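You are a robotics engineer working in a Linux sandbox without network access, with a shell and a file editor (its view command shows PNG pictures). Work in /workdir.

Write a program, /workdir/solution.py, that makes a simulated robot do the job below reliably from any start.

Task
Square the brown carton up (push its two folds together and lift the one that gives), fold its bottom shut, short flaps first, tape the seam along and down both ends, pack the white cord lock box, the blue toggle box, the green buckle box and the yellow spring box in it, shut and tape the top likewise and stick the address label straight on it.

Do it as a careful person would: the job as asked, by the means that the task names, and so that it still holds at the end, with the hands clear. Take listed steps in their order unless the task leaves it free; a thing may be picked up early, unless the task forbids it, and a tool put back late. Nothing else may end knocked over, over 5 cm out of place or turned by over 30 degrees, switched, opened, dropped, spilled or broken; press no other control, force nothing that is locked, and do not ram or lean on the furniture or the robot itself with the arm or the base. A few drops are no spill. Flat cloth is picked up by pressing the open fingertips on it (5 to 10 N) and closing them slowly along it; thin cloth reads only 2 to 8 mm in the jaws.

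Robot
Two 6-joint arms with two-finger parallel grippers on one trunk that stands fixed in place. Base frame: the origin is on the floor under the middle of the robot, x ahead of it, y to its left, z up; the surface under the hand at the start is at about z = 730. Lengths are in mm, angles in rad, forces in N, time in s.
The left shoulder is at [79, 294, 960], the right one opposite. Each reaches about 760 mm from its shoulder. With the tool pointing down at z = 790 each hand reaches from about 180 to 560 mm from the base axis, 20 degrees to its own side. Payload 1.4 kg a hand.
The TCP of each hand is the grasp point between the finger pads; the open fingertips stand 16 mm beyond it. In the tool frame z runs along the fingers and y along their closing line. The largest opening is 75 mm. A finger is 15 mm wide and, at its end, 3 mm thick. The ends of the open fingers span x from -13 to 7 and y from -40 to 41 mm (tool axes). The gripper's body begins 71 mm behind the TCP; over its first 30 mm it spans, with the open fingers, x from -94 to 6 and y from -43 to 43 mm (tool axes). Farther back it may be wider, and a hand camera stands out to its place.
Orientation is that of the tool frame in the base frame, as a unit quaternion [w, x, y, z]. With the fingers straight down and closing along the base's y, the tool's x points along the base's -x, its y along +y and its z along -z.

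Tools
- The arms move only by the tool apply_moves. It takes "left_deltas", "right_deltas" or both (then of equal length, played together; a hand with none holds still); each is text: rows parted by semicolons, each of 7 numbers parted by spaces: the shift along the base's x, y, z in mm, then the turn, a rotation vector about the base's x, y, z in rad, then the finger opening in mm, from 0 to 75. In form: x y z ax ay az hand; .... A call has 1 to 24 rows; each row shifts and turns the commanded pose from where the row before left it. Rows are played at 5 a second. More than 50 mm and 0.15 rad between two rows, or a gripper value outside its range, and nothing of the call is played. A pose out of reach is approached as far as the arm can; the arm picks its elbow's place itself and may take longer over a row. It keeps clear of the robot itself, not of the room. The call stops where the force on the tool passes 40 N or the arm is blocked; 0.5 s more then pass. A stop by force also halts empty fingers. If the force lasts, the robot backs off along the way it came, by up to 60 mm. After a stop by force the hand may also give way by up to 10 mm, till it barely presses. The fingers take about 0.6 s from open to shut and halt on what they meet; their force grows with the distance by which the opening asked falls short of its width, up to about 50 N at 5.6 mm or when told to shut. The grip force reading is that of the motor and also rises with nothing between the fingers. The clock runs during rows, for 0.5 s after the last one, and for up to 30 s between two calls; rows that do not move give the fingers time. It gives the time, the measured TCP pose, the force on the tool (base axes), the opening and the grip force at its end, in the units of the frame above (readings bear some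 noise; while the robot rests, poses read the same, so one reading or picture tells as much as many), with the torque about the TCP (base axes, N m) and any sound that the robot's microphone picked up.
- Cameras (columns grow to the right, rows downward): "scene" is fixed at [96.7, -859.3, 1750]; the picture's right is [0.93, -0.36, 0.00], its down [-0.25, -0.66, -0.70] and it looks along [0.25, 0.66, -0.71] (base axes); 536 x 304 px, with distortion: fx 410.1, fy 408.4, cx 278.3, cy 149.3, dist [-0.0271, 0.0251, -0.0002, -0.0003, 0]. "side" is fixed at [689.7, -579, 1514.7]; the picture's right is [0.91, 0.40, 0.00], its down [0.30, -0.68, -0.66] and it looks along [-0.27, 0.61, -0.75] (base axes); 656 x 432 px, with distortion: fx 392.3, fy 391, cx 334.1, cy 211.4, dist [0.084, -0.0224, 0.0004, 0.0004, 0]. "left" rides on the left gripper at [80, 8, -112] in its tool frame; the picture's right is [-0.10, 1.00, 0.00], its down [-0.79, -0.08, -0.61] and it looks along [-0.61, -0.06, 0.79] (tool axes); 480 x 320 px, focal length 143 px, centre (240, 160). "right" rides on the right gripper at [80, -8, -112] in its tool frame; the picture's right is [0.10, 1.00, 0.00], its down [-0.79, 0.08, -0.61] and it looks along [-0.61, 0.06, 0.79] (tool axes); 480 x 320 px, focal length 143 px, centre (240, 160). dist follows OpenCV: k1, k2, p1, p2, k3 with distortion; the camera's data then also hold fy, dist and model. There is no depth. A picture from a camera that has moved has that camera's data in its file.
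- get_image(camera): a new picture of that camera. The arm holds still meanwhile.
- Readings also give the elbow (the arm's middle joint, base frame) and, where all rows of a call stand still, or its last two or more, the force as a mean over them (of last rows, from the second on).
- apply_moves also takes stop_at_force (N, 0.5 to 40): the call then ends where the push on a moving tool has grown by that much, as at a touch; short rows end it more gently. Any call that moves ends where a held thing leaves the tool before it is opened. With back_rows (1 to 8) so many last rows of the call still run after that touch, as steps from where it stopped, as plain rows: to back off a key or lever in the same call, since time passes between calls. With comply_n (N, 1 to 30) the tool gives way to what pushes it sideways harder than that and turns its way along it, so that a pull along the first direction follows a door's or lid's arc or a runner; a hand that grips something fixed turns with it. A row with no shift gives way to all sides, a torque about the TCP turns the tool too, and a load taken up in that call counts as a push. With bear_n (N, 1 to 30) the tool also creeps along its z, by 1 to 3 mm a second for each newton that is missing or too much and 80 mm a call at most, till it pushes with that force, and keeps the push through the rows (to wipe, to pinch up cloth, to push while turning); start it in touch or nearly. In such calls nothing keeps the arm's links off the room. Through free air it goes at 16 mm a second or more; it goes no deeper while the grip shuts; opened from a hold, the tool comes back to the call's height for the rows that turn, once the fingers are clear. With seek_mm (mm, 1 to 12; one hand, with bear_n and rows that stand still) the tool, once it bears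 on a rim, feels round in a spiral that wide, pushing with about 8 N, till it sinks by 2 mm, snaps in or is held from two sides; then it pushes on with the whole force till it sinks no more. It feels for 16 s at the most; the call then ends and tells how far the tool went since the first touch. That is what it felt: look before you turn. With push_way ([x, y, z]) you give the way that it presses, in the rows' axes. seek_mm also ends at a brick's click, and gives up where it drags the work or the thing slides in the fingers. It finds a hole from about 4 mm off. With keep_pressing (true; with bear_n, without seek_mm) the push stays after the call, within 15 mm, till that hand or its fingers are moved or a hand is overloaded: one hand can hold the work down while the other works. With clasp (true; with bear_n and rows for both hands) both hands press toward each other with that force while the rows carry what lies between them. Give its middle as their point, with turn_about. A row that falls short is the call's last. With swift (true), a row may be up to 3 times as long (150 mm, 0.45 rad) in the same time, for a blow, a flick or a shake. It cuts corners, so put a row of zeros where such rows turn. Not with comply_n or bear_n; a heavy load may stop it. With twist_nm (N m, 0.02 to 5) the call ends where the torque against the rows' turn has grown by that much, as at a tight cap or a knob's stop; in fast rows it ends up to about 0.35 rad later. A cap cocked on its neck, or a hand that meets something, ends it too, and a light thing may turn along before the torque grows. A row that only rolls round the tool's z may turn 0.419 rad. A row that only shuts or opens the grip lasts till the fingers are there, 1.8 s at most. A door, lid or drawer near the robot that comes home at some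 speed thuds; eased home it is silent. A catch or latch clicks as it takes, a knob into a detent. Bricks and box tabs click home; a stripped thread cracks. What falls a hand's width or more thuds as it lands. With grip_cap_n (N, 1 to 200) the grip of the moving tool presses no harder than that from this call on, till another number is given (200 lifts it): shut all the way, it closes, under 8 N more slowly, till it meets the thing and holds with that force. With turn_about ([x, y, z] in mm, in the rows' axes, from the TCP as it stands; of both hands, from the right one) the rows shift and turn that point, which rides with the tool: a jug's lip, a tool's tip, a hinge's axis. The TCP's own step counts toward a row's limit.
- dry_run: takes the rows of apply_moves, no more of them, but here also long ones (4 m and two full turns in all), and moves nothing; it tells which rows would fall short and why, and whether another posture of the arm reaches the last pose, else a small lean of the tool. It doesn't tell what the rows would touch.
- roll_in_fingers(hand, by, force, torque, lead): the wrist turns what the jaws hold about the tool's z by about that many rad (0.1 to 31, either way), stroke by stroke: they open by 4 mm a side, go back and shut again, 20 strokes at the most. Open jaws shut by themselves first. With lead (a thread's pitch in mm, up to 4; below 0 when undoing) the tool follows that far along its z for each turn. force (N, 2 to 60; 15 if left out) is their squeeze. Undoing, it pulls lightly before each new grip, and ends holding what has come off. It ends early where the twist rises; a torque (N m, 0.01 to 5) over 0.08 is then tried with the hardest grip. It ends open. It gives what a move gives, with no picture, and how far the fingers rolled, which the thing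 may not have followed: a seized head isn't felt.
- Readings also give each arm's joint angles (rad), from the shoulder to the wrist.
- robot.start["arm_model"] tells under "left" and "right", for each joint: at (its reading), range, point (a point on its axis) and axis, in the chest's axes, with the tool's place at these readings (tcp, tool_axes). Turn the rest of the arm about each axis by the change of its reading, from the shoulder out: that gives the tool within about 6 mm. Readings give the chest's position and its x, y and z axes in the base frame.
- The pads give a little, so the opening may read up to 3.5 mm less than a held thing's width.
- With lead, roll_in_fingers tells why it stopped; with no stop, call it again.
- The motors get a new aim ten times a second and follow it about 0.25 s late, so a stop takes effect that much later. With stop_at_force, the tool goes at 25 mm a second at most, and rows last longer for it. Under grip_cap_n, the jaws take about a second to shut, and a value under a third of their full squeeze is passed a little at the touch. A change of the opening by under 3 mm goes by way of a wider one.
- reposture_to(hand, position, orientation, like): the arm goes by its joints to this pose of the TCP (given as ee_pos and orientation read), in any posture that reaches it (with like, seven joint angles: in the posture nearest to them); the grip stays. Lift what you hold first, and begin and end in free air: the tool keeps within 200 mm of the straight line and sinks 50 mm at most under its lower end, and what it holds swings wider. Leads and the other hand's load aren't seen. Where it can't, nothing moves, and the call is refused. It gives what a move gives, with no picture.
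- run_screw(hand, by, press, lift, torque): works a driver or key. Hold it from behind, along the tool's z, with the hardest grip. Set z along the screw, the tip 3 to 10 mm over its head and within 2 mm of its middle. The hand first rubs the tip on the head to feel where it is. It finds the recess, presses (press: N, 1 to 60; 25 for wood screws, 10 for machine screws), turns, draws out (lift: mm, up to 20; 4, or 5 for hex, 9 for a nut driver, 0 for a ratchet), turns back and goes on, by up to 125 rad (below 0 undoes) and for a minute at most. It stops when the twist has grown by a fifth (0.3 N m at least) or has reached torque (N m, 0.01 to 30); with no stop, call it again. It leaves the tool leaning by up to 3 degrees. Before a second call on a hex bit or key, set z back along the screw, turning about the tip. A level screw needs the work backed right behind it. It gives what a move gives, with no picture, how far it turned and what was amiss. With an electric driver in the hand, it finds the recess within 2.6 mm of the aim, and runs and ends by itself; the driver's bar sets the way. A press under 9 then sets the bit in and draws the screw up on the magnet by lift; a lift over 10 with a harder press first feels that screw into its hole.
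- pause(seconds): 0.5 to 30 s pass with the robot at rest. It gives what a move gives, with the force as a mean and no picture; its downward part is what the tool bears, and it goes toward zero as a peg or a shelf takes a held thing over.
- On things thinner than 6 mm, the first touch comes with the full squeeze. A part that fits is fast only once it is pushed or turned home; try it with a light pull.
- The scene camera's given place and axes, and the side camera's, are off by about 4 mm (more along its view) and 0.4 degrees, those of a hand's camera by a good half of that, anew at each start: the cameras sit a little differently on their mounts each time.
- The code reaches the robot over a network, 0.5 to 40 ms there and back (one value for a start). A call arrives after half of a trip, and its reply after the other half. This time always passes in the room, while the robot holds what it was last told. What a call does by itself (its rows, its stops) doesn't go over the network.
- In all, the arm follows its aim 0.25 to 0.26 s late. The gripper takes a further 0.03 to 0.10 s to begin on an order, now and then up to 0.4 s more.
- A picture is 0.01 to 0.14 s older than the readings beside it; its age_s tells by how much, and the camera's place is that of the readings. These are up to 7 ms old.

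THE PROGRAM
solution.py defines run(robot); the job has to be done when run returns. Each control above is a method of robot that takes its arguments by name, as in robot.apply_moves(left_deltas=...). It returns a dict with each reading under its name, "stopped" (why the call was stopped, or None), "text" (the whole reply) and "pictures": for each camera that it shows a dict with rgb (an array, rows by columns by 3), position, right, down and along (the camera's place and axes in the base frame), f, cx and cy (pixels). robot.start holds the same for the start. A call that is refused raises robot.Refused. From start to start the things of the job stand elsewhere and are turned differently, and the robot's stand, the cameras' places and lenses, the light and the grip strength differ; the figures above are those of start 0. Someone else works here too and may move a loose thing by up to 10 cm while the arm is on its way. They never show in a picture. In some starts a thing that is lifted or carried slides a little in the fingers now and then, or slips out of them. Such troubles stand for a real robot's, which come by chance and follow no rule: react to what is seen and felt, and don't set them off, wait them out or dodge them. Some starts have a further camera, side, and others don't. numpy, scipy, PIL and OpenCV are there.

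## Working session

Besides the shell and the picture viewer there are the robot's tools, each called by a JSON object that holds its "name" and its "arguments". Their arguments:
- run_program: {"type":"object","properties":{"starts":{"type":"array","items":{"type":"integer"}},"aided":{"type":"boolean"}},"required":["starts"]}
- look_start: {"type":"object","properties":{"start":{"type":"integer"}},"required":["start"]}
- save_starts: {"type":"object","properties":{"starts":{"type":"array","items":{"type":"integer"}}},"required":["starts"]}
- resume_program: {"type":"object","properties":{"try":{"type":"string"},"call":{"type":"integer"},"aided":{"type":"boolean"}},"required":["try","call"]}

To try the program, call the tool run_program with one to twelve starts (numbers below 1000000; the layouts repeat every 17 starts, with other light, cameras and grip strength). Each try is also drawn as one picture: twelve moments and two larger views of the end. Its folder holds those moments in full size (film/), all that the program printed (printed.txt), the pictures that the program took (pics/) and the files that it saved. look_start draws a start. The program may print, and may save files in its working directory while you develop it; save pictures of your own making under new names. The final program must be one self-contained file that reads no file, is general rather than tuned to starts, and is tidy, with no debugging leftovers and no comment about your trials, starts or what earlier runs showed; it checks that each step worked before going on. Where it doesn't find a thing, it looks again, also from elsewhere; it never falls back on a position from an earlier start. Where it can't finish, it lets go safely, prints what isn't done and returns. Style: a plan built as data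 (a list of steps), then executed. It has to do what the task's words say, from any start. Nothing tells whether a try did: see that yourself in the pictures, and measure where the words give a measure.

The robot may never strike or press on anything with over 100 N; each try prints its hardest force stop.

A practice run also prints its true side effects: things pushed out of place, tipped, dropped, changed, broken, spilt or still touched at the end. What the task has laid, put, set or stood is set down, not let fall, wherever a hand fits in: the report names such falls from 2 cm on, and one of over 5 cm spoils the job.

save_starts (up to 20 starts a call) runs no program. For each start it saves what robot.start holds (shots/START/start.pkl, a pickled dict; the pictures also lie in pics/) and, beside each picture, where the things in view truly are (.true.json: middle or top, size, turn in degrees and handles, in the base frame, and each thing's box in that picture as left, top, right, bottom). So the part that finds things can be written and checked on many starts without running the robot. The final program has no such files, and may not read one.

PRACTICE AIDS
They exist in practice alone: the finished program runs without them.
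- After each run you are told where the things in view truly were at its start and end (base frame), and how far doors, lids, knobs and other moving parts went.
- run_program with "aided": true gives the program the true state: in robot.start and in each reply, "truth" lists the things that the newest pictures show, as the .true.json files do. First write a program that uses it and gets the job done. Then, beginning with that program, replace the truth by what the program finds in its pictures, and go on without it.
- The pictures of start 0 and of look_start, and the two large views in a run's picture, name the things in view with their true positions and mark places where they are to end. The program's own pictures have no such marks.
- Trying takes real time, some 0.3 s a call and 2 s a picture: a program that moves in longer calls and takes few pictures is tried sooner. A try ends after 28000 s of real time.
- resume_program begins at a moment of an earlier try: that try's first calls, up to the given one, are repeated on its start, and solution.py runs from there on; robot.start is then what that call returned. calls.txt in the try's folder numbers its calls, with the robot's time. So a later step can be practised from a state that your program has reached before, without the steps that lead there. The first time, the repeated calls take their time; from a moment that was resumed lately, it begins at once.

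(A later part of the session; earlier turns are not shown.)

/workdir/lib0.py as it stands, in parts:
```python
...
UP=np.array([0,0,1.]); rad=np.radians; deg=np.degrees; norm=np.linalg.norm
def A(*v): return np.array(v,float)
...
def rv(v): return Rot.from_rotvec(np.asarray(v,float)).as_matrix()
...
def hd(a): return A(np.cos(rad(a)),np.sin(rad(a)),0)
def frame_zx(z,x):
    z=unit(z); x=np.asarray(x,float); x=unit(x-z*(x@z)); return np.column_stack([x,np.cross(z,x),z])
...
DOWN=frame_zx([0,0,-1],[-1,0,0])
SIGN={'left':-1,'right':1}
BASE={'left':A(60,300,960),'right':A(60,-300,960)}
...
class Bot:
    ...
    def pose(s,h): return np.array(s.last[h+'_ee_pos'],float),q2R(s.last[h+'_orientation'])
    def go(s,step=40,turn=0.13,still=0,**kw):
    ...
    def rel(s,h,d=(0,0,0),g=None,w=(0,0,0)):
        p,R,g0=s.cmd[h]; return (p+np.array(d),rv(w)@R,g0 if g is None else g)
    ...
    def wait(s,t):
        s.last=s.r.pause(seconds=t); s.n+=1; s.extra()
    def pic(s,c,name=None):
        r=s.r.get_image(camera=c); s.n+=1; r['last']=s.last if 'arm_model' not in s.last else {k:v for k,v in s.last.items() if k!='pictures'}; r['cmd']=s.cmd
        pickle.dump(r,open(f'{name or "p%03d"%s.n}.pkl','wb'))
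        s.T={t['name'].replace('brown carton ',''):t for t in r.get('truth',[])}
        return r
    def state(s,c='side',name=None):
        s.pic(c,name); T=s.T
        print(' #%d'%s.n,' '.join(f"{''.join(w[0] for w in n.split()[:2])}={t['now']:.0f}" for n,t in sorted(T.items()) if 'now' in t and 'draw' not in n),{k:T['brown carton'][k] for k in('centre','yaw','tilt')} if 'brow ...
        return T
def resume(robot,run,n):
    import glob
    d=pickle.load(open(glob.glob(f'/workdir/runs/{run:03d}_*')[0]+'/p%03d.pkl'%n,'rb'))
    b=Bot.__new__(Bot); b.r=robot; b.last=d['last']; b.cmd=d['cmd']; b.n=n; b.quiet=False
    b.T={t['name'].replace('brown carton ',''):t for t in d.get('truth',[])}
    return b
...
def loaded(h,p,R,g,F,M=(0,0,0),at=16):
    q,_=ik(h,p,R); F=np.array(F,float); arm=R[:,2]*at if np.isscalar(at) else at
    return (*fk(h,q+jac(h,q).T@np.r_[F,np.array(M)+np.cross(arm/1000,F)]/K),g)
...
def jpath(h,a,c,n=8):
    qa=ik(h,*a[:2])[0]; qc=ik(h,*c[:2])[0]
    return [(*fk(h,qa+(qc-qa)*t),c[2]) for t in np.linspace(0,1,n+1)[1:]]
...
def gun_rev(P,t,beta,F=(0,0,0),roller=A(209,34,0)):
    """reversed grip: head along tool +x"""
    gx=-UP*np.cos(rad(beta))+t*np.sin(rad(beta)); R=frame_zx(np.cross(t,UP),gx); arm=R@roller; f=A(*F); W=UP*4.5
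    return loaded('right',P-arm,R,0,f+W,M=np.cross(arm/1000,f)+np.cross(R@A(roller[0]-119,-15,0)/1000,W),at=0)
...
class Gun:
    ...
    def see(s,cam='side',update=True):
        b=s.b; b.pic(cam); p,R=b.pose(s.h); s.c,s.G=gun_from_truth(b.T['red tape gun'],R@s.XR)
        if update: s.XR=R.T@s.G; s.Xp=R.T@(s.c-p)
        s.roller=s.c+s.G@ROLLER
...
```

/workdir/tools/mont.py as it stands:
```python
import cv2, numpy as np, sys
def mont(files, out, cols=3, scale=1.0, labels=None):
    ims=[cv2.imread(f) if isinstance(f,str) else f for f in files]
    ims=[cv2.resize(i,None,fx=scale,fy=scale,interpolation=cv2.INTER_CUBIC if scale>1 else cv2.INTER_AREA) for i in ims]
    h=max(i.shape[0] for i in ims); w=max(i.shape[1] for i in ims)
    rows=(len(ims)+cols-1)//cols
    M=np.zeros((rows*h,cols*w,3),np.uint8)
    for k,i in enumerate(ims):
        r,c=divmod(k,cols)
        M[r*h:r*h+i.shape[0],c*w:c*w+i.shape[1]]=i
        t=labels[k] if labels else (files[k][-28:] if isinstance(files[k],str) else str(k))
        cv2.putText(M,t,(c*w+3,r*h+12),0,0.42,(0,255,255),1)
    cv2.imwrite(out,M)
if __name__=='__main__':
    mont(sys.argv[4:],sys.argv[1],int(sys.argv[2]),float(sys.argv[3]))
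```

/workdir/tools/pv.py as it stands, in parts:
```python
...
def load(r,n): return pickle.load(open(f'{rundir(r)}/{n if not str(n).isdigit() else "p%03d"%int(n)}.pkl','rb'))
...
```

{"name": "resume_program", "arguments": {"try": "035_start4", "call": 90, "aided": true}}

```text
start 4: the program ran to its end; ended at 202 s after 34 calls; force stops 0; side effects: pk carton back bottom is still touched; picture: runs/038_start4/film.png
truly, at the start (base frame, mm): white cord lock box middle [525.0, 378.0, 748.0], turned 149.0 degrees; brown carton inside top [408.0, 23.0, 808.0], turned -90.0 degrees; blue toggle box middle [325.0, 371.0, 748.0], turned -108.0 degrees; green buckle box middle [616.0, 167.0, 748.0], turned -173.0 degrees; yellow spring box middle [493.0, 209.0, 748.0], turned 143.0 degrees; address label middle [643.0, -357.0, 805.0], turned -90.0 degrees; brown carton back bottom flap middle [364.0, -127.0, 741.0], turned to 0.0 degrees (shut 90.0, open 0.0); brown carton left bottom flap middle [368.0, 58.0, 738.0], turned to 0.0 degrees (shut 90.0, open 0.0); brown carton front bottom flap middle [364.0, 23.0, 732.0], turned to 0.0 degrees (shut 90.0, open 0.0); brown carton right bottom flap middle [368.0, -162.0, 734.0], turned to -0.0 degrees (shut 90.0, open 0.0); brown carton left wall middle [448.0, 58.0, 738.0], turned to 2.0 degrees (shut 90.0, open 0.0); brown carton back wall middle [448.0, -127.0, 741.0], turned to 178.0 degrees (shut 90.0, open 0.0); brown carton right wall middle [448.0, -162.0, 734.0], turned to 2.0 degrees (shut 90.0, open 0.0); brown carton left top flap middle [528.0, 58.0, 738.0], turned to 0.0 degrees (shut 90.0, open 0.0); brown carton front top flap middle [532.0, 23.0, 732.0], turned to 0.0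 degrees (shut 90.0, open 0.0); brown carton back top flap middle [532.0, -127.0, 741.0], turned to 0.0 degrees (shut 90.0, open 0.0)
truly, at the end (base frame, mm): brown carton middle [217.0, -14.0, 845.0], turned -70.0 degrees; white cord lock box middle [525.0, 378.0, 748.0], turned 149.0 degrees; brown carton inside top [287.0, 13.0, 889.0], turned -70.0 degrees; blue toggle box middle [325.0, 371.0, 748.0], turned -108.0 degrees; green buckle box middle [616.0, 167.0, 748.0], turned -173.0 degrees; yellow spring box middle [491.0, 217.0, 748.0], turned 145.0 degrees; address label middle [643.0, -357.0, 805.0], turned -90.0 degrees; brown carton back bottom flap middle [346.0, 31.0, 934.0], turned to 19.8 degrees (shut 90.0, open 0.0); brown carton left bottom flap middle [261.0, 80.0, 888.0], turned to 91.4 degrees (shut 90.0, open 0.0); brown carton back wall middle [363.0, 36.0, 853.0], turned to 91.6 degrees (shut 90.0, open 0.0); brown carton front bottom flap middle [234.0, -6.0, 923.0], turned to 35.6 degrees (shut 90.0, open 0.0); brown carton left wall middle [251.0, 116.0, 847.0], turned to 88.4 degrees (shut 90.0, open 0.0); brown carton right bottom flap middle [314.0, -58.0, 892.0], turned to 90.0 degrees (shut 90.0, open 0.0); brown carton back top flap middle [365.0, 35.0, 770.0], turned to 3.4 degrees (shut 90.0, open 0.0); brown carton left top flap middle [257.0, 115.0, 767.0], turned to 1.3 degrees (shut 90.0, open 0.0); brown carton right wall middle [328.0, -94.0, 851.0], turned to 88.4 degrees (shut 90.0, open 0.0)
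truly, parts that move: brown carton back bottom flap turns from 90 (shut) to 0 (open) degrees: 0 at the start, -1.4 to 19.8 on the way, 19.8 at the end; brown carton left bottom flap turns from 90 (shut) to 0 (open) degrees: 0 at the start, 0 to 150.8 on the way, 91.4 at the end; brown carton front bottom flap turns from 90 (shut) to 0 (open) degrees: 0 at the start, -1.4 to 66.9 on the way, 35.6 at the end; brown carton right bottom flap turns from 90 (shut) to 0 (open) degrees: -0 at the start, -0 to 149.1 on the way, 90 at the end; brown carton left wall turns from 90 (shut) to 0 (open) degrees: 2 at the start, 2 to 88.4 on the way, 88.4 at the end; brown carton back wall turns from 90 (shut) to 0 (open) degrees: 178 at the start, 91.6 to 178 on the way, 91.6 at the end; brown carton right wall turns from 90 (shut) to 0 (open) degrees: 2 at the start, 2 to 88.4 on the way, 88.4 at the end; brown carton left top flap turns from 90 (shut) to 0 (open) degrees: 0 at the start, 0 to 1.3 on the way, 1.3 at the end
 #91 th=88 fb=-1 bb=-1 lt=1 lb=78 rb=78 mid [375.  21. 851.] u [-0.02  1.   -0.  ] w [-0. -0. -1.] 
 #95 th=88 fb=-1 lt=1 lb=151 rb=149 mid [377.  22. 851.] u [-0.03  1.    0.  ] w [-0.  0. -1.] 
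 #97 th=88 fb=-1 bb=-1 lt=1 lb=92 rb=90 mid [377.  22. 851.] u [-0.03  1.    0.  ] w [ 0.  0. -1.] 
 #101 th=88 fb=-1 bt=1 bb=-1 lb=92 rb=90 mid [377.  22. 851.] u [-0.03  1.    0.  ] w [ 0.  0. -1.] 
[318.24   7.77 955.71] [-6.0, -1.0, 0.7] [437.82  27.26 951.4 ] [6.3, 0.3, 2.1] #103 th=87 fb=20 bt=1 bb=10 lb=92 rb=90 mid [366.  20. 851.] u [-0.06  1.   -0.  ] w [ 0. -0. -1.] 
[331.59   8.26 948.18] [-4.8, -0.3, 3.8] [433.45  27.1  950.38] [7.6, -0.9, 4.5] #105 th=87 ft=2 fb=34 bb=13 lb=92 rb=90 mid [365.  20. 851.] u [-0.06  1.   -0.  ] w [ 0. -0. -1.] 
[349.32   9.1  921.56] [-4.2, -1.0, 4.5] [425.71  26.33 945.19] [6.8, 0.7, 7.9] #107 th=87 ft=5 fb=67 bt=-4 bb=18 lb=92 rb=90 mid [360.  20. 851.] u [-0.06  1.    0.  ] w [ 0.  0. -1.] 
[340.43  -2.95 867.81] [-3.4, -0.6, 0.3] [386.23  35.07 885.68] [1.6, 3.0, 9.5] #109 th=87 fb=36 bt=-1 bb=2 lb=92 rb=100 mid [304.  10. 851.] u [-0.34  0.94  0.  ] w [ 0.  0. -1.] 
 #112 th=88 fb=40 bb=2 lb=92 rb=110 mid [303.   9. 850.] u [-0.34  0.94  0.  ] w [ 0.02  0.01 -1.  ] 
 #115 th=87 fb=36 bb=2 lb=92 rb=93 mid [299.  10. 849.] u [-0.34  0.94 -0.02] w [ 0.05  0.   -1.  ] 
 #118 th=87 fb=36 bb=4 lt=1 lb=92 rb=93 mid [284.  10. 852.] u [-0.33  0.94 -0.05] w [ 0.17  0.   -0.99] 
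[-1.6, 1.7, 16.3] #121 th=88 fb=36 bb=18 lt=1 lb=91 rb=90 mid [289.   9. 849.] u [-0.36  0.93 -0.02] w [ 0.05  0.   -1.  ] 
[-1.0, -1.0, 24.3] #123 th=88 fb=36 bt=3 bb=20 lt=1 lb=91 rb=90 mid [290.  11. 849.] u [-0.35  0.94 -0.02] w [ 0.06  0.   -1.  ] 
 #124 th=88 fb=36 bt=3 bb=20 lt=1 lb=91 rb=90 mid [290.  11. 849.] u [-0.34  0.94 -0.02] w [ 0.06  0.   -1.  ]
```

```bash
cd /workdir; python3 tools/pv.py 38 3 440 140 390,22,940 p101 p103 p107
```

```text
(no output)
```

View /workdir/v/m.png

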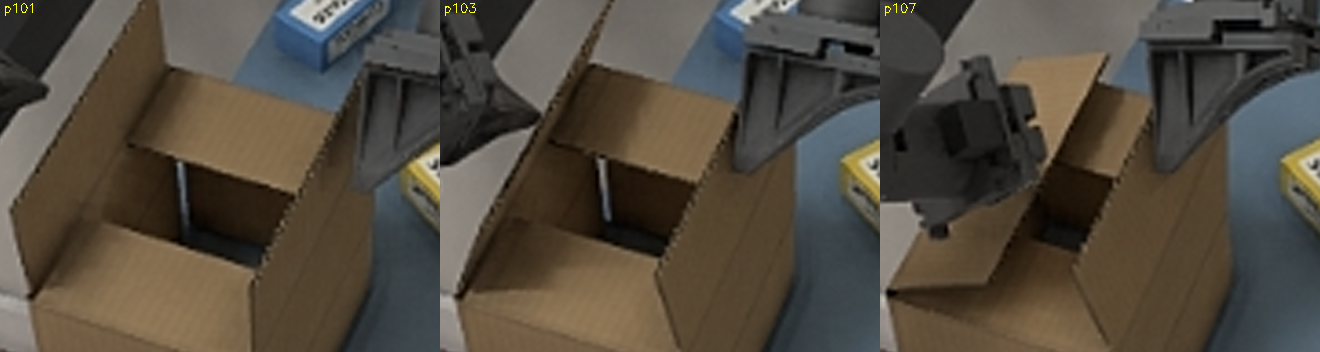

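```bash
cd /workdir
cat > solution.py <<'E'
import sys,os
sys.path.insert(0,'/workdir')
from lib0 import *
def run(robot):
    b=resume(robot,38,101); b.quiet=True
    tip=lambda p,R,g=0:(p-R[:,2]*16,R,g)
    T=lambda h:b.pose(h)[0]+b.pose(h)[1][:,2]*16
    def cen():
        o,R,th,*_=b.C; return o+R@A(-75*np.cos(rad(th)),77,0),R[:,0]
    def rep(): print(T('right').round(),b.last['right_wrist_force'],T('left').round(),b.last['left_wrist_force'],end=''); b.state()
    b.state()
    c,u=cen(); f=np.cross(u,UP); N={'right':f,'left':-f}; H={h:c+UP*45.5-N[h]*77 for h in BASE}
    def at(h,a,r=64,F=0,X=0,al=42):
        n=N[h]; ph=np.interp(a,[0,90],[118,150] if h=='right' else [178,165]); d=f*np.sin(rad(ph))+UP*np.cos(rad(ph))
        R=frame_zx(u*SIGN[h]*np.cos(rad(al))+d*np.sin(rad(al)),np.cross(u,d)); m=n*np.cos(rad(a))-UP*np.sin(rad(a)); W=m*F+n*X
        return loaded(h,*tip(H[h]-u*SIGN[h]*5+r*(UP*np.cos(rad(a))+n*np.sin(rad(a)))+W*.45-m*6,R),W)
    b.go(right=at('right',0,-5,1),left=at('left',0,66,1),step=10); rep()
    for L in ([0,15],[30,45],[60,75,90]):
        b.go(right=[at('right',0,-5,6.5*np.cos(rad(a))) for a in L],left=[at('left',a,66,6.5) for a in L],step=10); rep()
    b.go(right=[at('right',0,-5,-4),at('right',-15),at('right',0,60,1)],left=at('left',90,66,10),step=10); rep()
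    for L in ([0,15],[30,45],[60,75,90]):
        b.go(left=[at('left',90,66,10,5*np.cos(rad(a))) for a in L],right=[at('right',a,60,7) for a in L],step=10); rep()
    both=lambda L,r=62,F=0,**k:b.go(**{h:[at(h,a,r,F) for a in L] for h in BASE},step=10,**k)
    both([92],F=10); b.wait(15); rep(); both([75,60,45,30]); b.go(**{h:b.rel(h,UP*40-u*SIGN[h]*60) for h in BASE}); b.state()
    b.go(right=jpath('right',b.cmd['right'],([380,-440,900],DOWN,75)))
    c,u=cen()
    R=frame_zx(-u-UP,u-UP); P=c+UP*45.5+u*50
    b.go(left=jpath('left',b.cmd['left'],tip(P+UP*70,R,75))); b.state('left')
    b.go(left=tip(P+UP*25,R,75),step=8); b.go(left=loaded('left',*tip(P,R,70),-UP*8),step=8); print(b.last['left_wrist_force'],end=''); b.state()
    b.go(left=loaded('left',*tip(P,R,70),-UP*18),step=8); print(b.last['left_wrist_force'],end=''); b.state(); b.state('left')
E
```

```text
(no output)
```

{"name": "resume_program", "arguments": {"try": "038_start4", "call": 101, "aided": true}}

```text
start 4: the program ran to its end; ended at 211 s after 32 calls; force stops 0; side effects: pk carton left is still touched; pk carton is still touched; pk carton left bottom is still touched; picture: runs/039_start4/film.png
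truly, at the start (base frame, mm): white cord lock box middle [525.0, 378.0, 748.0], turned 149.0 degrees; brown carton inside top [408.0, 23.0, 808.0], turned -90.0 degrees; blue toggle box middle [325.0, 371.0, 748.0], turned -108.0 degrees; green buckle box middle [616.0, 167.0, 748.0], turned -173.0 degrees; yellow spring box middle [493.0, 209.0, 748.0], turned 143.0 degrees; address label middle [643.0, -357.0, 805.0], turned -90.0 degrees; brown carton back bottom flap middle [364.0, -127.0, 741.0], turned to 0.0 degrees (shut 90.0, open 0.0); brown carton left bottom flap middle [368.0, 58.0, 738.0], turned to 0.0 degrees (shut 90.0, open 0.0); brown carton front bottom flap middle [364.0, 23.0, 732.0], turned to 0.0 degrees (shut 90.0, open 0.0); brown carton right bottom flap middle [368.0, -162.0, 734.0], turned to -0.0 degrees (shut 90.0, open 0.0); brown carton left wall middle [448.0, 58.0, 738.0], turned to 2.0 degrees (shut 90.0, open 0.0); brown carton back wall middle [448.0, -127.0, 741.0], turned to 178.0 degrees (shut 90.0, open 0.0); brown carton right wall middle [448.0, -162.0, 734.0], turned to 2.0 degrees (shut 90.0, open 0.0); brown carton left top flap middle [528.0, 58.0, 738.0], turned to 0.0 degrees (shut 90.0, open 0.0); brown carton front top flap middle [532.0, 23.0, 732.0], turned to 0.0 degrees (shut 90.0, open 0.0); brown carton back top flap middle [532.0, -127.0, 741.0], turned to 0.0 degrees (shut 90.0, open 0.0)
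truly, at the end (base frame, mm): brown carton middle [324.0, 118.0, 852.0], turned -53.0 degrees; white cord lock box middle [525.0, 378.0, 748.0], turned 149.0 degrees; brown carton inside top [385.0, 165.0, 892.0], turned -53.0 degrees; green buckle box middle [616.0, 167.0, 748.0], turned -173.0 degrees; yellow spring box middle [508.0, 237.0, 748.0], turned 133.0 degrees; address label middle [643.0, -357.0, 805.0], turned -90.0 degrees; brown carton front top flap middle [326.0, 118.0, 768.0], turned to 1.5 degrees (shut 90.0, open 0.0); brown carton left bottom flap middle [335.0, 230.0, 866.0], turned to 134.8 degrees (shut 90.0, open 0.0); brown carton left top flap middle [319.0, 251.0, 771.0], turned to 0.9 degrees (shut 90.0, open 0.0); brown carton left wall middle [319.0, 252.0, 851.0], turned to 88.4 degrees (shut 90.0, open 0.0); brown carton back wall middle [449.0, 209.0, 852.0], turned to 91.6 degrees (shut 90.0, open 0.0); brown carton right bottom flap middle [432.0, 106.0, 895.0], turned to 89.3 degrees (shut 90.0, open 0.0); brown carton back bottom flap middle [429.0, 194.0, 927.0], turned to 40.6 degrees (shut 90.0, open 0.0); brown carton right top flap middle [455.0, 74.0, 773.0], turned to -0.0 degrees (shut 90.0, open 0.0); brown carton right wall middle [455.0, 75.0, 853.0], turned to 88.4 degrees (shut 90.0, open 0.0); brown carton front bottom flap middle [323.0, 118.0, 936.0], turned to -1.4 degrees (shut 90.0, open 0.0)
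truly, parts that move: brown carton back bottom flap turns from 90 (shut) to 0 (open) degrees: 0 at the start, -1.4 to 90.4 on the way, 40.6 at the end; brown carton left bottom flap turns from 90 (shut) to 0 (open) degrees: 0 at the start, 0 to 150.8 on the way, 134.8 at the end; brown carton front bottom flap turns from 90 (shut) to 0 (open) degrees: 0 at the start, -6.4 to 4.8 on the way, -1.4 at the end; brown carton right bottom flap turns from 90 (shut) to 0 (open) degrees: -0 at the start, -0 to 149.1 on the way, 89.3 at the end; brown carton left wall turns from 90 (shut) to 0 (open) degrees: 2 at the start, 2 to 88.4 on the way, 88.4 at the end; brown carton back wall turns from 90 (shut) to 0 (open) degrees: 178 at the start, 91.6 to 178 on the way, 91.6 at the end; brown carton right wall turns from 90 (shut) to 0 (open) degrees: 2 at the start, 2 to 88.4 on the way, 88.4 at the end; brown carton left top flap turns from 90 (shut) to 0 (open) degrees: 0 at the start, 0 to 0.9 on the way, 0.9 at the end
 #102 th=88 fb=-1 bt=1 bb=-1 lb=92 rb=90 mid [377.  22. 851.] u [-0.03  1.    0.  ] w [ 0.  0. -1.] 
[298.  14. 897.] [-0.5, -0.9, 0.9] [461.  28. 957.] [2.1, 0.1, -0.5] #104 th=88 fb=-1 bb=-1 lb=92 rb=90 mid [377.  21. 851.] u [-0.03  1.   -0.  ] w [ 0. -0. -1.] 
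[304.  13. 899.] [-6.0, -2.6, 0.6] [444.  29. 958.] [9.0, 0.2, 2.4] #106 th=87 fb=3 bb=14 lb=92 rb=90 mid [378.  23. 852.] u [-0.05  1.    0.  ] w [ 0.01  0.   -1.  ] 
[302.  14. 899.] [-3.9, -0.4, 0.1] [417.  28. 942.] [6.4, -0.2, 4.6] #108 th=87 ft=2 fb=3 bt=1 bb=46 lb=92 rb=90 mid [376.  23. 851.] u [-0.05  1.    0.  ] w [ 0.  0. -1.] 
[293.  16. 896.] [-2.9, -1.5, 0.2] [386.  28. 916.] [4.6, 4.6, 17.1] #110 th=87 ft=8 fb=-4 bt=1 bb=79 lb=92 rb=90 mid [372.  25. 851.] u [-0.09  1.    0.  ] w [ 0.  0. -1.] 
  !! right hand out of reach, approached as far as the arm can: row 1 (row 1: the arm would meet the robot's body; short by 8.0 mm and 0.035 rad)
[292.  16. 895.] [-1.5, 0.0, 0.7] [383.  30. 910.] [2.0, 1.1, 11.5] #112 th=87 ft=8 fb=-5 bt=1 bb=86 lb=92 rb=90 mid [372.  28. 853.] u [-0.14  0.99  0.  ] w [ 0.04  0.01 -1.  ] 
[320.  -5. 934.] [-3.0, -2.5, -1.0] [371.  21. 887.] [-1.3, 8.9, 24.0] #114 th=87 ft=10 fb=3 bt=3 bb=90 lb=92 rb=90 mid [384.  38. 851.] u [-0.38  0.93  0.  ] w [ 0.01  0.   -1.  ] 
[347.  -0. 924.] [-4.1, -2.0, 3.8] [390.  24. 878.] [1.0, 2.4, 17.7] #116 th=88 ft=-4 fb=5 bb=90 lb=91 rb=93 mid [409.  47. 850.] u [-0.39  0.92 -0.  ] w [-0.01 -0.01 -1.  ] 
[343.  -6. 859.] [-0.1, -0.2, -0.6] [401.  33. 861.] [-0.8, 0.0, 13.5] #118 th=87 ft=-2 fb=1 bb=90 lt=1 lb=97 rb=93 mid [437.  64. 851.] u [-0.51  0.86 -0.  ] w [-0.01 -0.   -1.  ] 
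[331. -16. 841.] [-0.4, 0.4, 0.5] [403.  34. 860.] [-3.4, 0.6, 15.4] #121 th=87 ft=-2 fb=1 bb=90 lt=1 lb=97 rb=93 mid [437.  64. 851.] u [-0.51  0.86  0.  ] w [-0.01 -0.   -1.  ] 
 #124 th=87 fb=1 bb=53 lt=1 lb=92 rb=90 mid [455.  80. 851.] u [-0.51  0.86  0.  ] w [-0.  0. -1.] 
 #127 th=88 fb=-6 bb=33 lt=1 lb=91 rb=90 mid [457.  93. 852.] u [-0.41  0.91  0.  ] w [ 0.01  0.01 -1.  ] 
[0.5, -0.1, 3.4] #130 th=87 ft=2 fb=-2 bt=3 bb=27 lt=1 lb=139 rb=90 mid [444. 106. 851.] u [-0.49  0.87  0.  ] w [-0.  0. -1.] 
[1.4, -0.7, 3.0] #132 th=88 ft=2 bb=41 lt=1 lb=135 rb=89 mid [387. 163. 852.] u [-0.61  0.79 -0.01] w [ 0.01 -0.01 -1.  ] 
 #133 th=88 ft=2 bb=41 lt=1 lb=135 rb=89 mid [387. 163. 852.] u [-0.61  0.79 -0.01] w [ 0.01 -0.01 -1.  ]
```

```bash
cd /workdir; python3 - <<'E'
s=open('solution.py').read()
a=s.index("    b.go(right=at('right',0,-5,1)"); e=s.index("    both=lambda")
s=s[:a]+"""    b.go(right=at('right',0,60,1),left=at('left',0,20,1,al=48),step=10); rep()
    for L in ([0,15],[30,45],[60,75,90]):
        b.go(left=[at('left',0,20,6*np.cos(rad(a)),al=48) for a in L],right=[at('right',a,54,7) for a in L],step=10); rep()
    b.go(left=[at('left',0,20,-4,al=48),at('left',-15),at('left',0,66,1)],right=at('right',90,54,10),step=10); rep()
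    for L in ([0,15],[30,45],[60,75,90]):
        b.go(right=[at('right',90,54,10,4*np.cos(rad(a))) for a in L],left=[at('left',a,62,7) for a in L],step=10); rep()
"""+s[e:].replace("r=62,F=0","r=56,F=0")
open('solution.py','w').write(s)
E
```

```text
(no output)
```

{"name": "resume_program", "arguments": {"try": "038_start4", "call": 101, "aided": true}}

```text
start 4: the program ran to its end; ended at 210 s after 32 calls; force stops 0; side effects: pk carton back bottom is still touched; picture: runs/040_start4/film.png
truly, at the start (base frame, mm): white cord lock box middle [525.0, 378.0, 748.0], turned 149.0 degrees; brown carton inside top [408.0, 23.0, 808.0], turned -90.0 degrees; blue toggle box middle [325.0, 371.0, 748.0], turned -108.0 degrees; green buckle box middle [616.0, 167.0, 748.0], turned -173.0 degrees; yellow spring box middle [493.0, 209.0, 748.0], turned 143.0 degrees; address label middle [643.0, -357.0, 805.0], turned -90.0 degrees; brown carton back bottom flap middle [364.0, -127.0, 741.0], turned to 0.0 degrees (shut 90.0, open 0.0); brown carton left bottom flap middle [368.0, 58.0, 738.0], turned to 0.0 degrees (shut 90.0, open 0.0); brown carton front bottom flap middle [364.0, 23.0, 732.0], turned to 0.0 degrees (shut 90.0, open 0.0); brown carton right bottom flap middle [368.0, -162.0, 734.0], turned to -0.0 degrees (shut 90.0, open 0.0); brown carton left wall middle [448.0, 58.0, 738.0], turned to 2.0 degrees (shut 90.0, open 0.0); brown carton back wall middle [448.0, -127.0, 741.0], turned to 178.0 degrees (shut 90.0, open 0.0); brown carton right wall middle [448.0, -162.0, 734.0], turned to 2.0 degrees (shut 90.0, open 0.0); brown carton left top flap middle [528.0, 58.0, 738.0], turned to 0.0 degrees (shut 90.0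, open 0.0); brown carton front top flap middle [532.0, 23.0, 732.0], turned to 0.0 degrees (shut 90.0, open 0.0); brown carton back top flap middle [532.0, -127.0, 741.0], turned to 0.0 degrees (shut 90.0, open 0.0)
truly, at the end (base frame, mm): brown carton middle [217.0, -29.0, 845.0], turned -69.0 degrees; white cord lock box middle [525.0, 378.0, 748.0], turned 149.0 degrees; brown carton inside top [286.0, -2.0, 889.0], turned -69.0 degrees; blue toggle box middle [325.0, 371.0, 748.0], turned -108.0 degrees; green buckle box middle [616.0, 167.0, 748.0], turned -173.0 degrees; yellow spring box middle [491.0, 217.0, 748.0], turned 145.0 degrees; address label middle [643.0, -357.0, 805.0], turned -90.0 degrees; brown carton back bottom flap middle [349.0, 19.0, 936.0], turned to 12.6 degrees (shut 90.0, open 0.0); brown carton left bottom flap middle [260.0, 65.0, 888.0], turned to 91.4 degrees (shut 90.0, open 0.0); brown carton back wall middle [362.0, 22.0, 853.0], turned to 91.8 degrees (shut 90.0, open 0.0); brown carton front bottom flap middle [240.0, -19.0, 916.0], turned to 50.1 degrees (shut 90.0, open 0.0); brown carton left wall middle [250.0, 101.0, 847.0], turned to 88.2 degrees (shut 90.0, open 0.0); brown carton right bottom flap middle [314.0, -72.0, 892.0], turned to 90.0 degrees (shut 90.0, open 0.0); brown carton back top flap middle [368.0, 22.0, 770.0], turned to -0.8 degrees (shut 90.0, open 0.0); brown carton left top flap middle [255.0, 99.0, 767.0], turned to 2.0 degrees (shut 90.0, open 0.0); brown carton right wall middle [330.0, -108.0, 852.0], turned to 88.2 degrees (shut 90.0, open 0.0)
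truly, parts that move: brown carton back bottom flap turns from 90 (shut) to 0 (open) degrees: 0 at the start, -5.3 to 12.8 on the way, 12.6 at the end; brown carton left bottom flap turns from 90 (shut) to 0 (open) degrees: 0 at the start, 0 to 91.6 on the way, 91.4 at the end; brown carton front bottom flap turns from 90 (shut) to 0 (open) degrees: 0 at the start, -1.4 to 90.3 on the way, 50.1 at the end; brown carton right bottom flap turns from 90 (shut) to 0 (open) degrees: -0 at the start, -0 to 91.1 on the way, 90 at the end; brown carton left wall turns from 90 (shut) to 0 (open) degrees: 2 at the start, 2 to 88.2 on the way, 88.2 at the end; brown carton back wall turns from 90 (shut) to 0 (open) degrees: 178 at the start, 91.8 to 178 on the way, 91.8 at the end; brown carton right wall turns from 90 (shut) to 0 (open) degrees: 2 at the start, 2 to 88.2 on the way, 88.2 at the end; brown carton left top flap turns from 90 (shut) to 0 (open) degrees: 0 at the start, 0 to 2.2 on the way, 2 at the end
 #102 th=88 fb=-1 bt=1 bb=-1 lb=92 rb=90 mid [377.  22. 851.] u [-0.03  1.    0.  ] w [ 0.  0. -1.] 
[293.  11. 954.] [-1.1, -1.6, 0.0] [459.  26. 920.] [1.4, 0.3, -0.1] #104 th=88 fb=-1 bt=1 lb=92 rb=90 mid [375.  22. 851.] u [-0.04  1.    0.  ] w [ 0.  0. -1.] 
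[322.   8. 956.] [-5.6, -2.8, 2.0] [451.  25. 919.] [5.4, 0.4, 1.7] #106 th=87 fb=20 bt=-1 bb=2 lt=1 lb=92 rb=90 mid [370.  20. 851.] u [-0.04  1.    0.  ] w [ 0.  0. -1.] 
[334.  12. 934.] [-5.1, -0.3, 5.2] [453.  25. 920.] [4.6, -0.1, 1.3] #108 th=87 fb=39 bt=1 bb=2 lb=92 rb=90 mid [372.  21. 851.] u [-0.04  1.   -0.  ] w [-0. -0. -1.] 
[349.  15. 897.] [-1.1, 0.1, 5.5] [460.  27. 920.] [1.5, 0.3, 0.5] #110 th=87 ft=-2 fb=90 bt=2 bb=1 lb=92 rb=90 mid [374.  21. 851.] u [-0.04  1.   -0.  ] w [ 0. -0. -1.] 
[349.  15. 896.] [-2.1, -1.0, 9.7] [458.  27. 956.] [1.6, -1.0, 0.2] #112 th=87 ft=-2 fb=90 bb=1 lb=92 rb=90 mid [374.  21. 851.] u [-0.04  1.   -0.  ] w [ 0. -0. -1.] 
[367.  -1. 878.] [-2.2, 0.5, 4.9] [421.  24. 949.] [5.6, -0.3, 0.6] #114 th=87 fb=84 bt=-1 bb=-2 lb=91 rb=90 mid [337.  14. 851.] u [-0.09  1.   -0.  ] w [ 0. -0. -1.] 
[359.   2. 878.] [-3.3, 0.6, 6.8] [413.  30. 935.] [7.7, -0.1, 4.6] #116 th=87 fb=84 bt=-3 bb=-2 lb=91 rb=90 mid [328.  15. 851.] u [-0.14  0.99 -0.  ] w [ 0. -0. -1.] 
[349.   1. 873.] [0.8, 0.3, 6.9] [392.  42. 876.] [1.7, 1.1, 1.8] #118 th=87 fb=82 bt=-3 bb=-5 lb=91 rb=91 mid [306.  -3. 851.] u [-0.35  0.94 -0.  ] w [ 0. -0. -1.] 
[349.   1. 872.] [-0.5, 0.2, 6.5] [386.  49. 854.] [0.1, 0.5, 1.9] #121 th=87 fb=82 bt=-3 bb=-5 lt=1 lb=91 rb=91 mid [306.  -3. 851.] u [-0.35  0.94  0.  ] w [ 0.  0. -1.] 
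 #124 th=87 fb=50 bt=-1 bb=-1 lb=91 rb=91 mid [305.  -2. 851.] u [-0.35  0.94 -0.  ] w [-0. -0. -1.] 
 #127 th=87 fb=50 bt=-1 lb=91 rb=91 mid [284.  -2. 854.] u [-0.34  0.94 -0.07] w [ 0.16 -0.02 -0.99] 
[-0.8, 1.7, 15.0] #130 th=88 fb=50 bt=-1 bb=13 lt=2 lb=91 rb=90 mid [290.  -3. 849.] u [-0.36  0.93 -0.02] w [ 0.06  0.   -1.  ] 
[-1.7, -1.4, 24.7] #132 th=88 fb=50 bt=-1 bb=13 lt=2 lb=91 rb=90 mid [290.  -4. 849.] u [-0.36  0.93 -0.02] w [ 0.06  0.   -1.  ] 
 #133 th=88 fb=50 bt=-1 bb=13 lt=2 lb=91 rb=90 mid [290.  -4. 849.] u [-0.36  0.93 -0.02] w [ 0.06  0.   -1.  ]
```

```bash
cd /workdir; python3 - <<'E'
s=open('solution.py').read()
s=s.replace("def at(h,a,r=64,F=0,X=0,al=42):","def at(h,a,r=64,F=0,X=0,al=42,ph=None):").replace("ph=np.interp(a,[0,90],[118","ph=ph or np.interp(a,[0,90],[118")
a=s.index("    b.go(left=[at('left',0,20,-4"); e=s.index("    b.go(right=jpath")
s=s[:a]+"""    b.wait(12)
    b.go(left=[at('left',0,20,-4,al=48),at('left',-15),at('left',0,66,1)],right=[at('right',a,60,ph=150) for a in (60,30,0)]+[at('right',0,-12,-3,ph=150),at('right',0,-12,1,ph=150)],step=10); rep()
    for L in ([0,15],[30,45],[60,75,90]):
        b.go(right=[at('right',0,-12,6*np.cos(rad(a)),ph=150) for a in L],left=[at('left',a,62,7) for a in L],step=10); rep()
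    b.wait(12); b.go(left=[at('left',a) for a in (60,30)]); b.go(**{h:b.rel(h,UP*40-u*SIGN[h]*60-N[h]*15) for h in BASE}); b.state()
"""+s[e:]
open('solution.py','w').write(s)
E
```

```text
(no output)
```

{"name": "resume_program", "arguments": {"try": "038_start4", "call": 101, "aided": true}}

```text
start 4: the program ran to its end; ended at 220 s after 32 calls; force stops 0; side effects: pk carton back bottom is still touched; pk carton front bottom is still touched; picture: runs/041_start4/film.png
truly, at the start (base frame, mm): white cord lock box middle [525.0, 378.0, 748.0], turned 149.0 degrees; brown carton inside top [408.0, 23.0, 808.0], turned -90.0 degrees; blue toggle box middle [325.0, 371.0, 748.0], turned -108.0 degrees; green buckle box middle [616.0, 167.0, 748.0], turned -173.0 degrees; yellow spring box middle [493.0, 209.0, 748.0], turned 143.0 degrees; address label middle [643.0, -357.0, 805.0], turned -90.0 degrees; brown carton back bottom flap middle [364.0, -127.0, 741.0], turned to 0.0 degrees (shut 90.0, open 0.0); brown carton left bottom flap middle [368.0, 58.0, 738.0], turned to 0.0 degrees (shut 90.0, open 0.0); brown carton front bottom flap middle [364.0, 23.0, 732.0], turned to 0.0 degrees (shut 90.0, open 0.0); brown carton right bottom flap middle [368.0, -162.0, 734.0], turned to -0.0 degrees (shut 90.0, open 0.0); brown carton left wall middle [448.0, 58.0, 738.0], turned to 2.0 degrees (shut 90.0, open 0.0); brown carton back wall middle [448.0, -127.0, 741.0], turned to 178.0 degrees (shut 90.0, open 0.0); brown carton right wall middle [448.0, -162.0, 734.0], turned to 2.0 degrees (shut 90.0, open 0.0); brown carton left top flap middle [528.0, 58.0, 738.0], turned to 0.0 degrees (shut 90.0, open 0.0); brown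 carton front top flap middle [532.0, 23.0, 732.0], turned to 0.0 degrees (shut 90.0, open 0.0); brown carton back top flap middle [532.0, -127.0, 741.0], turned to 0.0 degrees (shut 90.0, open 0.0)
truly, at the end (base frame, mm): brown carton middle [306.0, 13.0, 851.0], turned -83.0 degrees; white cord lock box middle [525.0, 378.0, 748.0], turned 149.0 degrees; brown carton inside top [383.0, 22.0, 891.0], turned -83.0 degrees; blue toggle box middle [325.0, 371.0, 748.0], turned -108.0 degrees; green buckle box middle [616.0, 167.0, 748.0], turned -173.0 degrees; yellow spring box middle [491.0, 217.0, 748.0], turned 145.0 degrees; address label middle [643.0, -357.0, 805.0], turned -90.0 degrees; brown carton left bottom flap middle [373.0, 91.0, 892.0], turned to 91.5 degrees (shut 90.0, open 0.0); brown carton front bottom flap middle [344.0, 17.0, 897.0], turned to 90.3 degrees (shut 90.0, open 0.0); brown carton back bottom flap middle [422.0, 20.0, 898.0], turned to 88.0 degrees (shut 90.0, open 0.0); brown carton left wall middle [370.0, 129.0, 851.0], turned to 87.4 degrees (shut 90.0, open 0.0); brown carton back wall middle [460.0, 24.0, 851.0], turned to 92.6 degrees (shut 90.0, open 0.0); brown carton right bottom flap middle [393.0, -55.0, 893.0], turned to 90.2 degrees (shut 90.0, open 0.0); brown carton left top flap middle [370.0, 129.0, 771.0], turned to 0.9 degrees (shut 90.0, open 0.0); brown carton back top flap middle [459.0, 24.0, 768.0], turned to 1.5 degrees (shut 90.0, open 0.0); brown carton front top flap middle [307.0, 13.0, 768.0], turned to 0.1 degrees (shut 90.0, open 0.0)
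truly, parts that move: brown carton back bottom flap turns from 90 (shut) to 0 (open) degrees: 0 at the start, -1.4 to 90.3 on the way, 88 at the end; brown carton left bottom flap turns from 90 (shut) to 0 (open) degrees: 0 at the start, 0 to 91.6 on the way, 91.5 at the end; brown carton front bottom flap turns from 90 (shut) to 0 (open) degrees: 0 at the start, -1.4 to 90.3 on the way, 90.3 at the end; brown carton right bottom flap turns from 90 (shut) to 0 (open) degrees: -0 at the start, -0 to 90.2 on the way, 90.2 at the end; brown carton left wall turns from 90 (shut) to 0 (open) degrees: 2 at the start, 2 to 88 on the way, 87.4 at the end; brown carton back wall turns from 90 (shut) to 0 (open) degrees: 178 at the start, 92 to 178 on the way, 92.6 at the end; brown carton right wall turns from 90 (shut) to 0 (open) degrees: 2 at the start, 2 to 88 on the way, 87.4 at the end; brown carton left top flap turns from 90 (shut) to 0 (open) degrees: 0 at the start, 0 to 0.9 on the way, 0.9 at the end
 #102 th=88 fb=-1 bt=1 bb=-1 lb=92 rb=90 mid [377.  22. 851.] u [-0.03  1.    0.  ] w [ 0.  0. -1.] 
[293.  11. 954.] [-1.1, -1.6, 0.0] [459.  26. 920.] [1.4, 0.3, -0.1] #104 th=88 fb=-1 bt=1 lb=92 rb=90 mid [375.  22. 851.] u [-0.04  1.    0.  ] w [ 0.  0. -1.] 
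[322.   8. 955.] [-5.3, -2.3, 1.5] [451.  25. 919.] [5.6, -0.1, 2.0] #106 th=87 fb=20 bt=-1 bb=2 lb=92 rb=90 mid [370.  20. 851.] u [-0.05  1.   -0.  ] w [-0. -0. -1.] 
[343.  10. 939.] [-4.2, -0.4, 4.0] [452.  25. 919.] [2.3, -0.6, 1.2] #108 th=87 fb=44 bb=2 lb=92 rb=90 mid [370.  20. 851.] u [-0.05  1.   -0.  ] w [-0. -0. -1.] 
[353.  13. 897.] [-0.1, -0.2, 4.9] [459.  26. 920.] [-0.8, 0.8, 0.1] #110 th=87 fb=90 bb=2 lb=92 rb=90 mid [371.  20. 851.] u [-0.05  1.   -0.  ] w [ 0. -0. -1.] 
[293.  14. 886.] [-1.2, -1.0, 0.1] [458.  28. 956.] [1.9, 0.4, 0.6] #114 th=87 fb=53 bb=1 lb=92 rb=90 mid [374.  20. 851.] u [-0.05  1.   -0.  ] w [-0. -0. -1.] 
[298.  13. 886.] [-6.2, -2.3, 1.3] [443.  29. 955.] [8.5, 0.7, 3.6] #116 th=87 fb=53 bb=14 lb=92 rb=90 mid [377.  22. 853.] u [-0.09  1.   -0.  ] w [ 0.02  0.   -1.  ] 
[295.  13. 886.] [-3.9, -1.8, 1.1] [419.  27. 939.] [6.3, 0.4, 4.1] #118 th=87 ft=3 fb=53 bb=45 lb=92 rb=90 mid [374.  23. 851.] u [-0.09  1.   -0.  ] w [ 0.  0. -1.] 
[293.  14. 886.] [-1.3, -0.3, 0.3] [390.  25. 903.] [-0.3, 0.7, 8.9] #120 th=87 ft=1 fb=53 bt=2 bb=90 lb=92 rb=90 mid [376.  23. 851.] u [-0.09  1.    0.  ] w [ 0.  0. -1.] 
 #124 th=87 ft=1 fb=53 bb=53 lb=92 rb=90 mid [377.  23. 851.] u [-0.09  1.   -0.  ] w [ 0. -0. -1.] 
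 #127 th=87 fb=53 bb=53 lt=1 lb=92 rb=90 mid [384.  19. 851.] u [-0.12  0.99  0.  ] w [ 0.  0. -1.] 
[0.7, 1.5, 11.1] #130 th=87 fb=89 bt=2 bb=86 lt=1 lb=92 rb=90 mid [383.  18. 851.] u [-0.12  0.99  0.  ] w [ 0.  0. -1.] 
[-0.3, 0.7, 20.1] #132 th=87 fb=90 bt=2 bb=88 lt=1 lb=92 rb=90 mid [383.  18. 851.] u [-0.12  0.99  0.  ] w [ 0.  0. -1.] 
 #133 th=87 fb=90 bt=2 bb=88 lt=1 lb=92 rb=90 mid [383.  18. 851.] u [-0.12  0.99  0.  ] w [ 0.  0. -1.]
```

```bash
cd /workdir
cat > solution.py <<'E'
import sys,os
sys.path.insert(0,'/workdir')
from lib0 import *
def run(robot):
    b=resume(robot,41,133); b.quiet=True
    b.state(); o,R,th,*_=b.C; c=o+R@A(-75*np.cos(rad(th)),77,0); u=R[:,0]
    def pick(sg):
        b.pic('right'); g=b.T['red tape gun']; print(g['centre'],g['yaw'])
        ex=hd(g['yaw']); H=A(*g['handles'][0])+ex*40
        R=frame_zx(-UP,ex*sg)
        b.go(right=jpath('right',b.cmd['right'],(H+UP*70,R,60))+[(H-UP*6,R,60)],still=2)
        b.go(right=b.rel('right',g=0),still=4)
        b.go(right=b.rel('right',UP*100),step=15,still=1)
    pick(-1)
    R=rv([0,0,rad(70)])@DOWN
    b.go(right=[([380,-490,860],R,0),([380,-490,757],R,0)],step=15,still=2)
    b.go(right=b.rel('right',g=60),still=3); b.go(right=b.rel('right',UP*100))
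    pick(1)
    E=c-u*113.5+UP*47.5
    b.go(right=jpath('right',b.cmd['right'],gun_rev(E-u*90,u,-10,roller=A(194,34,0))),still=2)
    g=Gun(b)
    def mv(d,z,beta,F=(0,0,0),up=True):
        b.go(right=g.at(E+u*d+UP*z,u,beta,F),step=8,turn=.06,still=1); g.see('side',up)
        print('#%d'%b.n,'roller',(g.roller-E).round(),'gx',g.G[:,0],'F',b.last['right_wrist_force'],[k for k in b.T if 'tape' in k and 'gun' not in k],end=''); b.state('left')
    g.see(); mv(-50,-50,0); mv(-30,-50,0); mv(-12.5,-50,0,u*6,False); mv(-12.5,-50,0,u*6)
    mv(-12.5,-20,0,u*5); mv(-9,9,-10,(u-UP)*4); mv(15,12.5,-20,-UP*6); mv(60,12.5,-20,-UP*8)
E
```

```text
(no output)
```

{"name": "resume_program", "arguments": {"try": "041_start4", "call": 133, "aided": true}}

```text
start 4: the program crashed; ended at 220 s after 2 calls; force stops 0; side effects: pk carton back bottom is still touched; pk carton front bottom is still touched; picture: runs/042_start4/film.png
truly, at the start (base frame, mm): white cord lock box middle [525.0, 378.0, 748.0], turned 149.0 degrees; brown carton inside top [408.0, 23.0, 808.0], turned -90.0 degrees; blue toggle box middle [325.0, 371.0, 748.0], turned -108.0 degrees; green buckle box middle [616.0, 167.0, 748.0], turned -173.0 degrees; yellow spring box middle [493.0, 209.0, 748.0], turned 143.0 degrees; address label middle [643.0, -357.0, 805.0], turned -90.0 degrees; brown carton back bottom flap middle [364.0, -127.0, 741.0], turned to 0.0 degrees (shut 90.0, open 0.0); brown carton left bottom flap middle [368.0, 58.0, 738.0], turned to 0.0 degrees (shut 90.0, open 0.0); brown carton front bottom flap middle [364.0, 23.0, 732.0], turned to 0.0 degrees (shut 90.0, open 0.0); brown carton right bottom flap middle [368.0, -162.0, 734.0], turned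 to -0.0 degrees (shut 90.0, open 0.0); brown carton left wall middle [448.0, 58.0, 738.0], turned to 2.0 degrees (shut 90.0, open 0.0); brown carton back wall middle [448.0, -127.0, 741.0], turned to 178.0 degrees (shut 90.0, open 0.0); brown carton right wall middle [448.0, -162.0, 734.0], turned to 2.0 degrees (shut 90.0, open 0.0); brown carton left top flap middle [528.0, 58.0, 738.0], turned to 0.0 degrees (shut 90.0, open 0.0); brown carton front top flap middle [532.0, 23.0, 732.0], turned to 0.0 degrees (shut 90.0, open 0.0); brown carton back top flap middle [532.0, -127.0, 741.0], turned to 0.0 degrees (shut 90.0, open 0.0)
truly, at the end (base frame, mm): brown carton middle [306.0, 13.0, 851.0], turned -83.0 degrees; white cord lock box middle [525.0, 378.0, 748.0], turned 149.0 degrees; brown carton inside top [383.0, 22.0, 891.0], turned -83.0 degrees; blue toggle box middle [325.0, 371.0, 748.0], turned -108.0 degrees; green buckle box middle [616.0, 167.0, 748.0], turned -173.0 degrees; yellow spring box middle [491.0, 217.0, 748.0], turned 145.0 degrees; address label middle [643.0, -357.0, 805.0], turned -90.0 degrees; brown carton left bottom flap middle [373.0, 91.0, 892.0], turned to 91.5 degrees (shut 90.0, open 0.0); brown carton front bottom flap middle [344.0, 17.0, 897.0], turned to 90.3 degrees (shut 90.0, open 0.0); brown carton back bottom flap middle [422.0, 20.0, 898.0], turned to 88.0 degrees (shut 90.0, open 0.0); brown carton left wall middle [370.0, 129.0, 851.0], turned to 87.4 degrees (shut 90.0, open 0.0); brown carton back wall middle [460.0, 24.0, 851.0], turned to 92.6 degrees (shut 90.0, open 0.0); brown carton right bottom flap middle [393.0, -55.0, 893.0], turned to 90.2 degrees (shut 90.0, open 0.0); brown carton left top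 flap middle [370.0, 129.0, 771.0], turned to 0.9 degrees (shut 90.0, open 0.0); brown carton back top flap middle [459.0, 24.0, 768.0], turned to 1.5 degrees (shut 90.0, open 0.0); brown carton front top flap middle [307.0, 13.0, 768.0], turned to 0.1 degrees (shut 90.0, open 0.0)
truly, parts that move: brown carton back bottom flap turns from 90 (shut) to 0 (open) degrees: 0 at the start, -1.4 to 90.3 on the way, 88 at the end; brown carton left bottom flap turns from 90 (shut) to 0 (open) degrees: 0 at the start, 0 to 91.6 on the way, 91.5 at the end; brown carton front bottom flap turns from 90 (shut) to 0 (open) degrees: 0 at the start, -1.4 to 90.3 on the way, 90.3 at the end; brown carton right bottom flap turns from 90 (shut) to 0 (open) degrees: -0 at the start, -0 to 90.2 on the way, 90.2 at the end; brown carton left wall turns from 90 (shut) to 0 (open) degrees: 2 at the start, 2 to 88 on the way, 87.4 at the end; brown carton back wall turns from 90 (shut) to 0 (open) degrees: 178 at the start, 92 to 178 on the way, 92.6 at the end; brown carton right wall turns from 90 (shut) to 0 (open) degrees: 2 at the start, 2 to 88 on the way, 87.4 at the end; brown carton left top flap turns from 90 (shut) to 0 (open) degrees: 0 at the start, 0 to 0.9 on the way, 0.9 at the end
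 #134 th=87 fb=90 bt=2 bb=88 lt=1 lb=92 rb=90 mid [383.  18. 851.] u [-0.12  0.99  0.  ] w [ 0.  0. -1.] 
Traceback (most recent call last):
  File "solution.py", line 14, in run
    pick(-1)
    ~~~~^^^^
  File "solution.py", line 8, in pick
    b.pic('right'); g=b.T['red tape gun']; print(g['centre'],g['yaw'])
                      ~~~^^^^^^^^^^^^^^^^
KeyError: 'red tape gun'
```

```bash
cd /workdir; python3 -c "
import sys;sys.path[:0]=['tools']
from pv import *
d=load(42,135); print(d['last']['right_ee_pos'],[t['name'] for t in d['truth']]); c=d['pictures']['right']; s=load(42,134)['pictures']['side']
mont([c['rgb'][:,:,::-1],cv2.resize(s['rgb'][:,:,::-1],(480,320))],'v/m.png',2,1.0,['r','s'])
"
```

```text
[379.6, -435.4, 900.9] ['brown carton', 'white cord lock box', 'brown carton inside', 'blue toggle box', 'green buckle box', 'yellow spring box', 'address label', 'brown carton left bottom flap', 'brown carton front bottom flap', 'brown carton back bottom flap', 'brown carton left wall', 'brown carton back wall', 'brown carton right bottom flap', 'brown carton left top flap', 'brown carton back top flap', 'brown carton front top flap']
```

View /workdir/v/m.png

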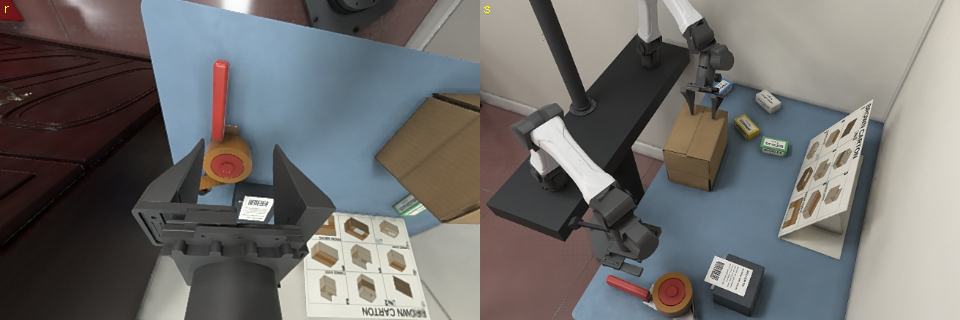

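```bash
cd /workdir; sed -i "s/        b.pic('right'); g=b.T/        b.wait(.5); b.pic('right'); g=b.T/" solution.py; sed -i "s/b=s.b; b.pic(cam); p,R=b.pose(s.h); s.c/b=s.b; b.pic(cam)\n        for c in ('scene','left','right'):\n            if 'red tape gun' not in b.T: b.wait(.5); b.pic(c)\n        p,R=b.pose(s.h); s.c/" lib0.py
```

```text
(no output)
```

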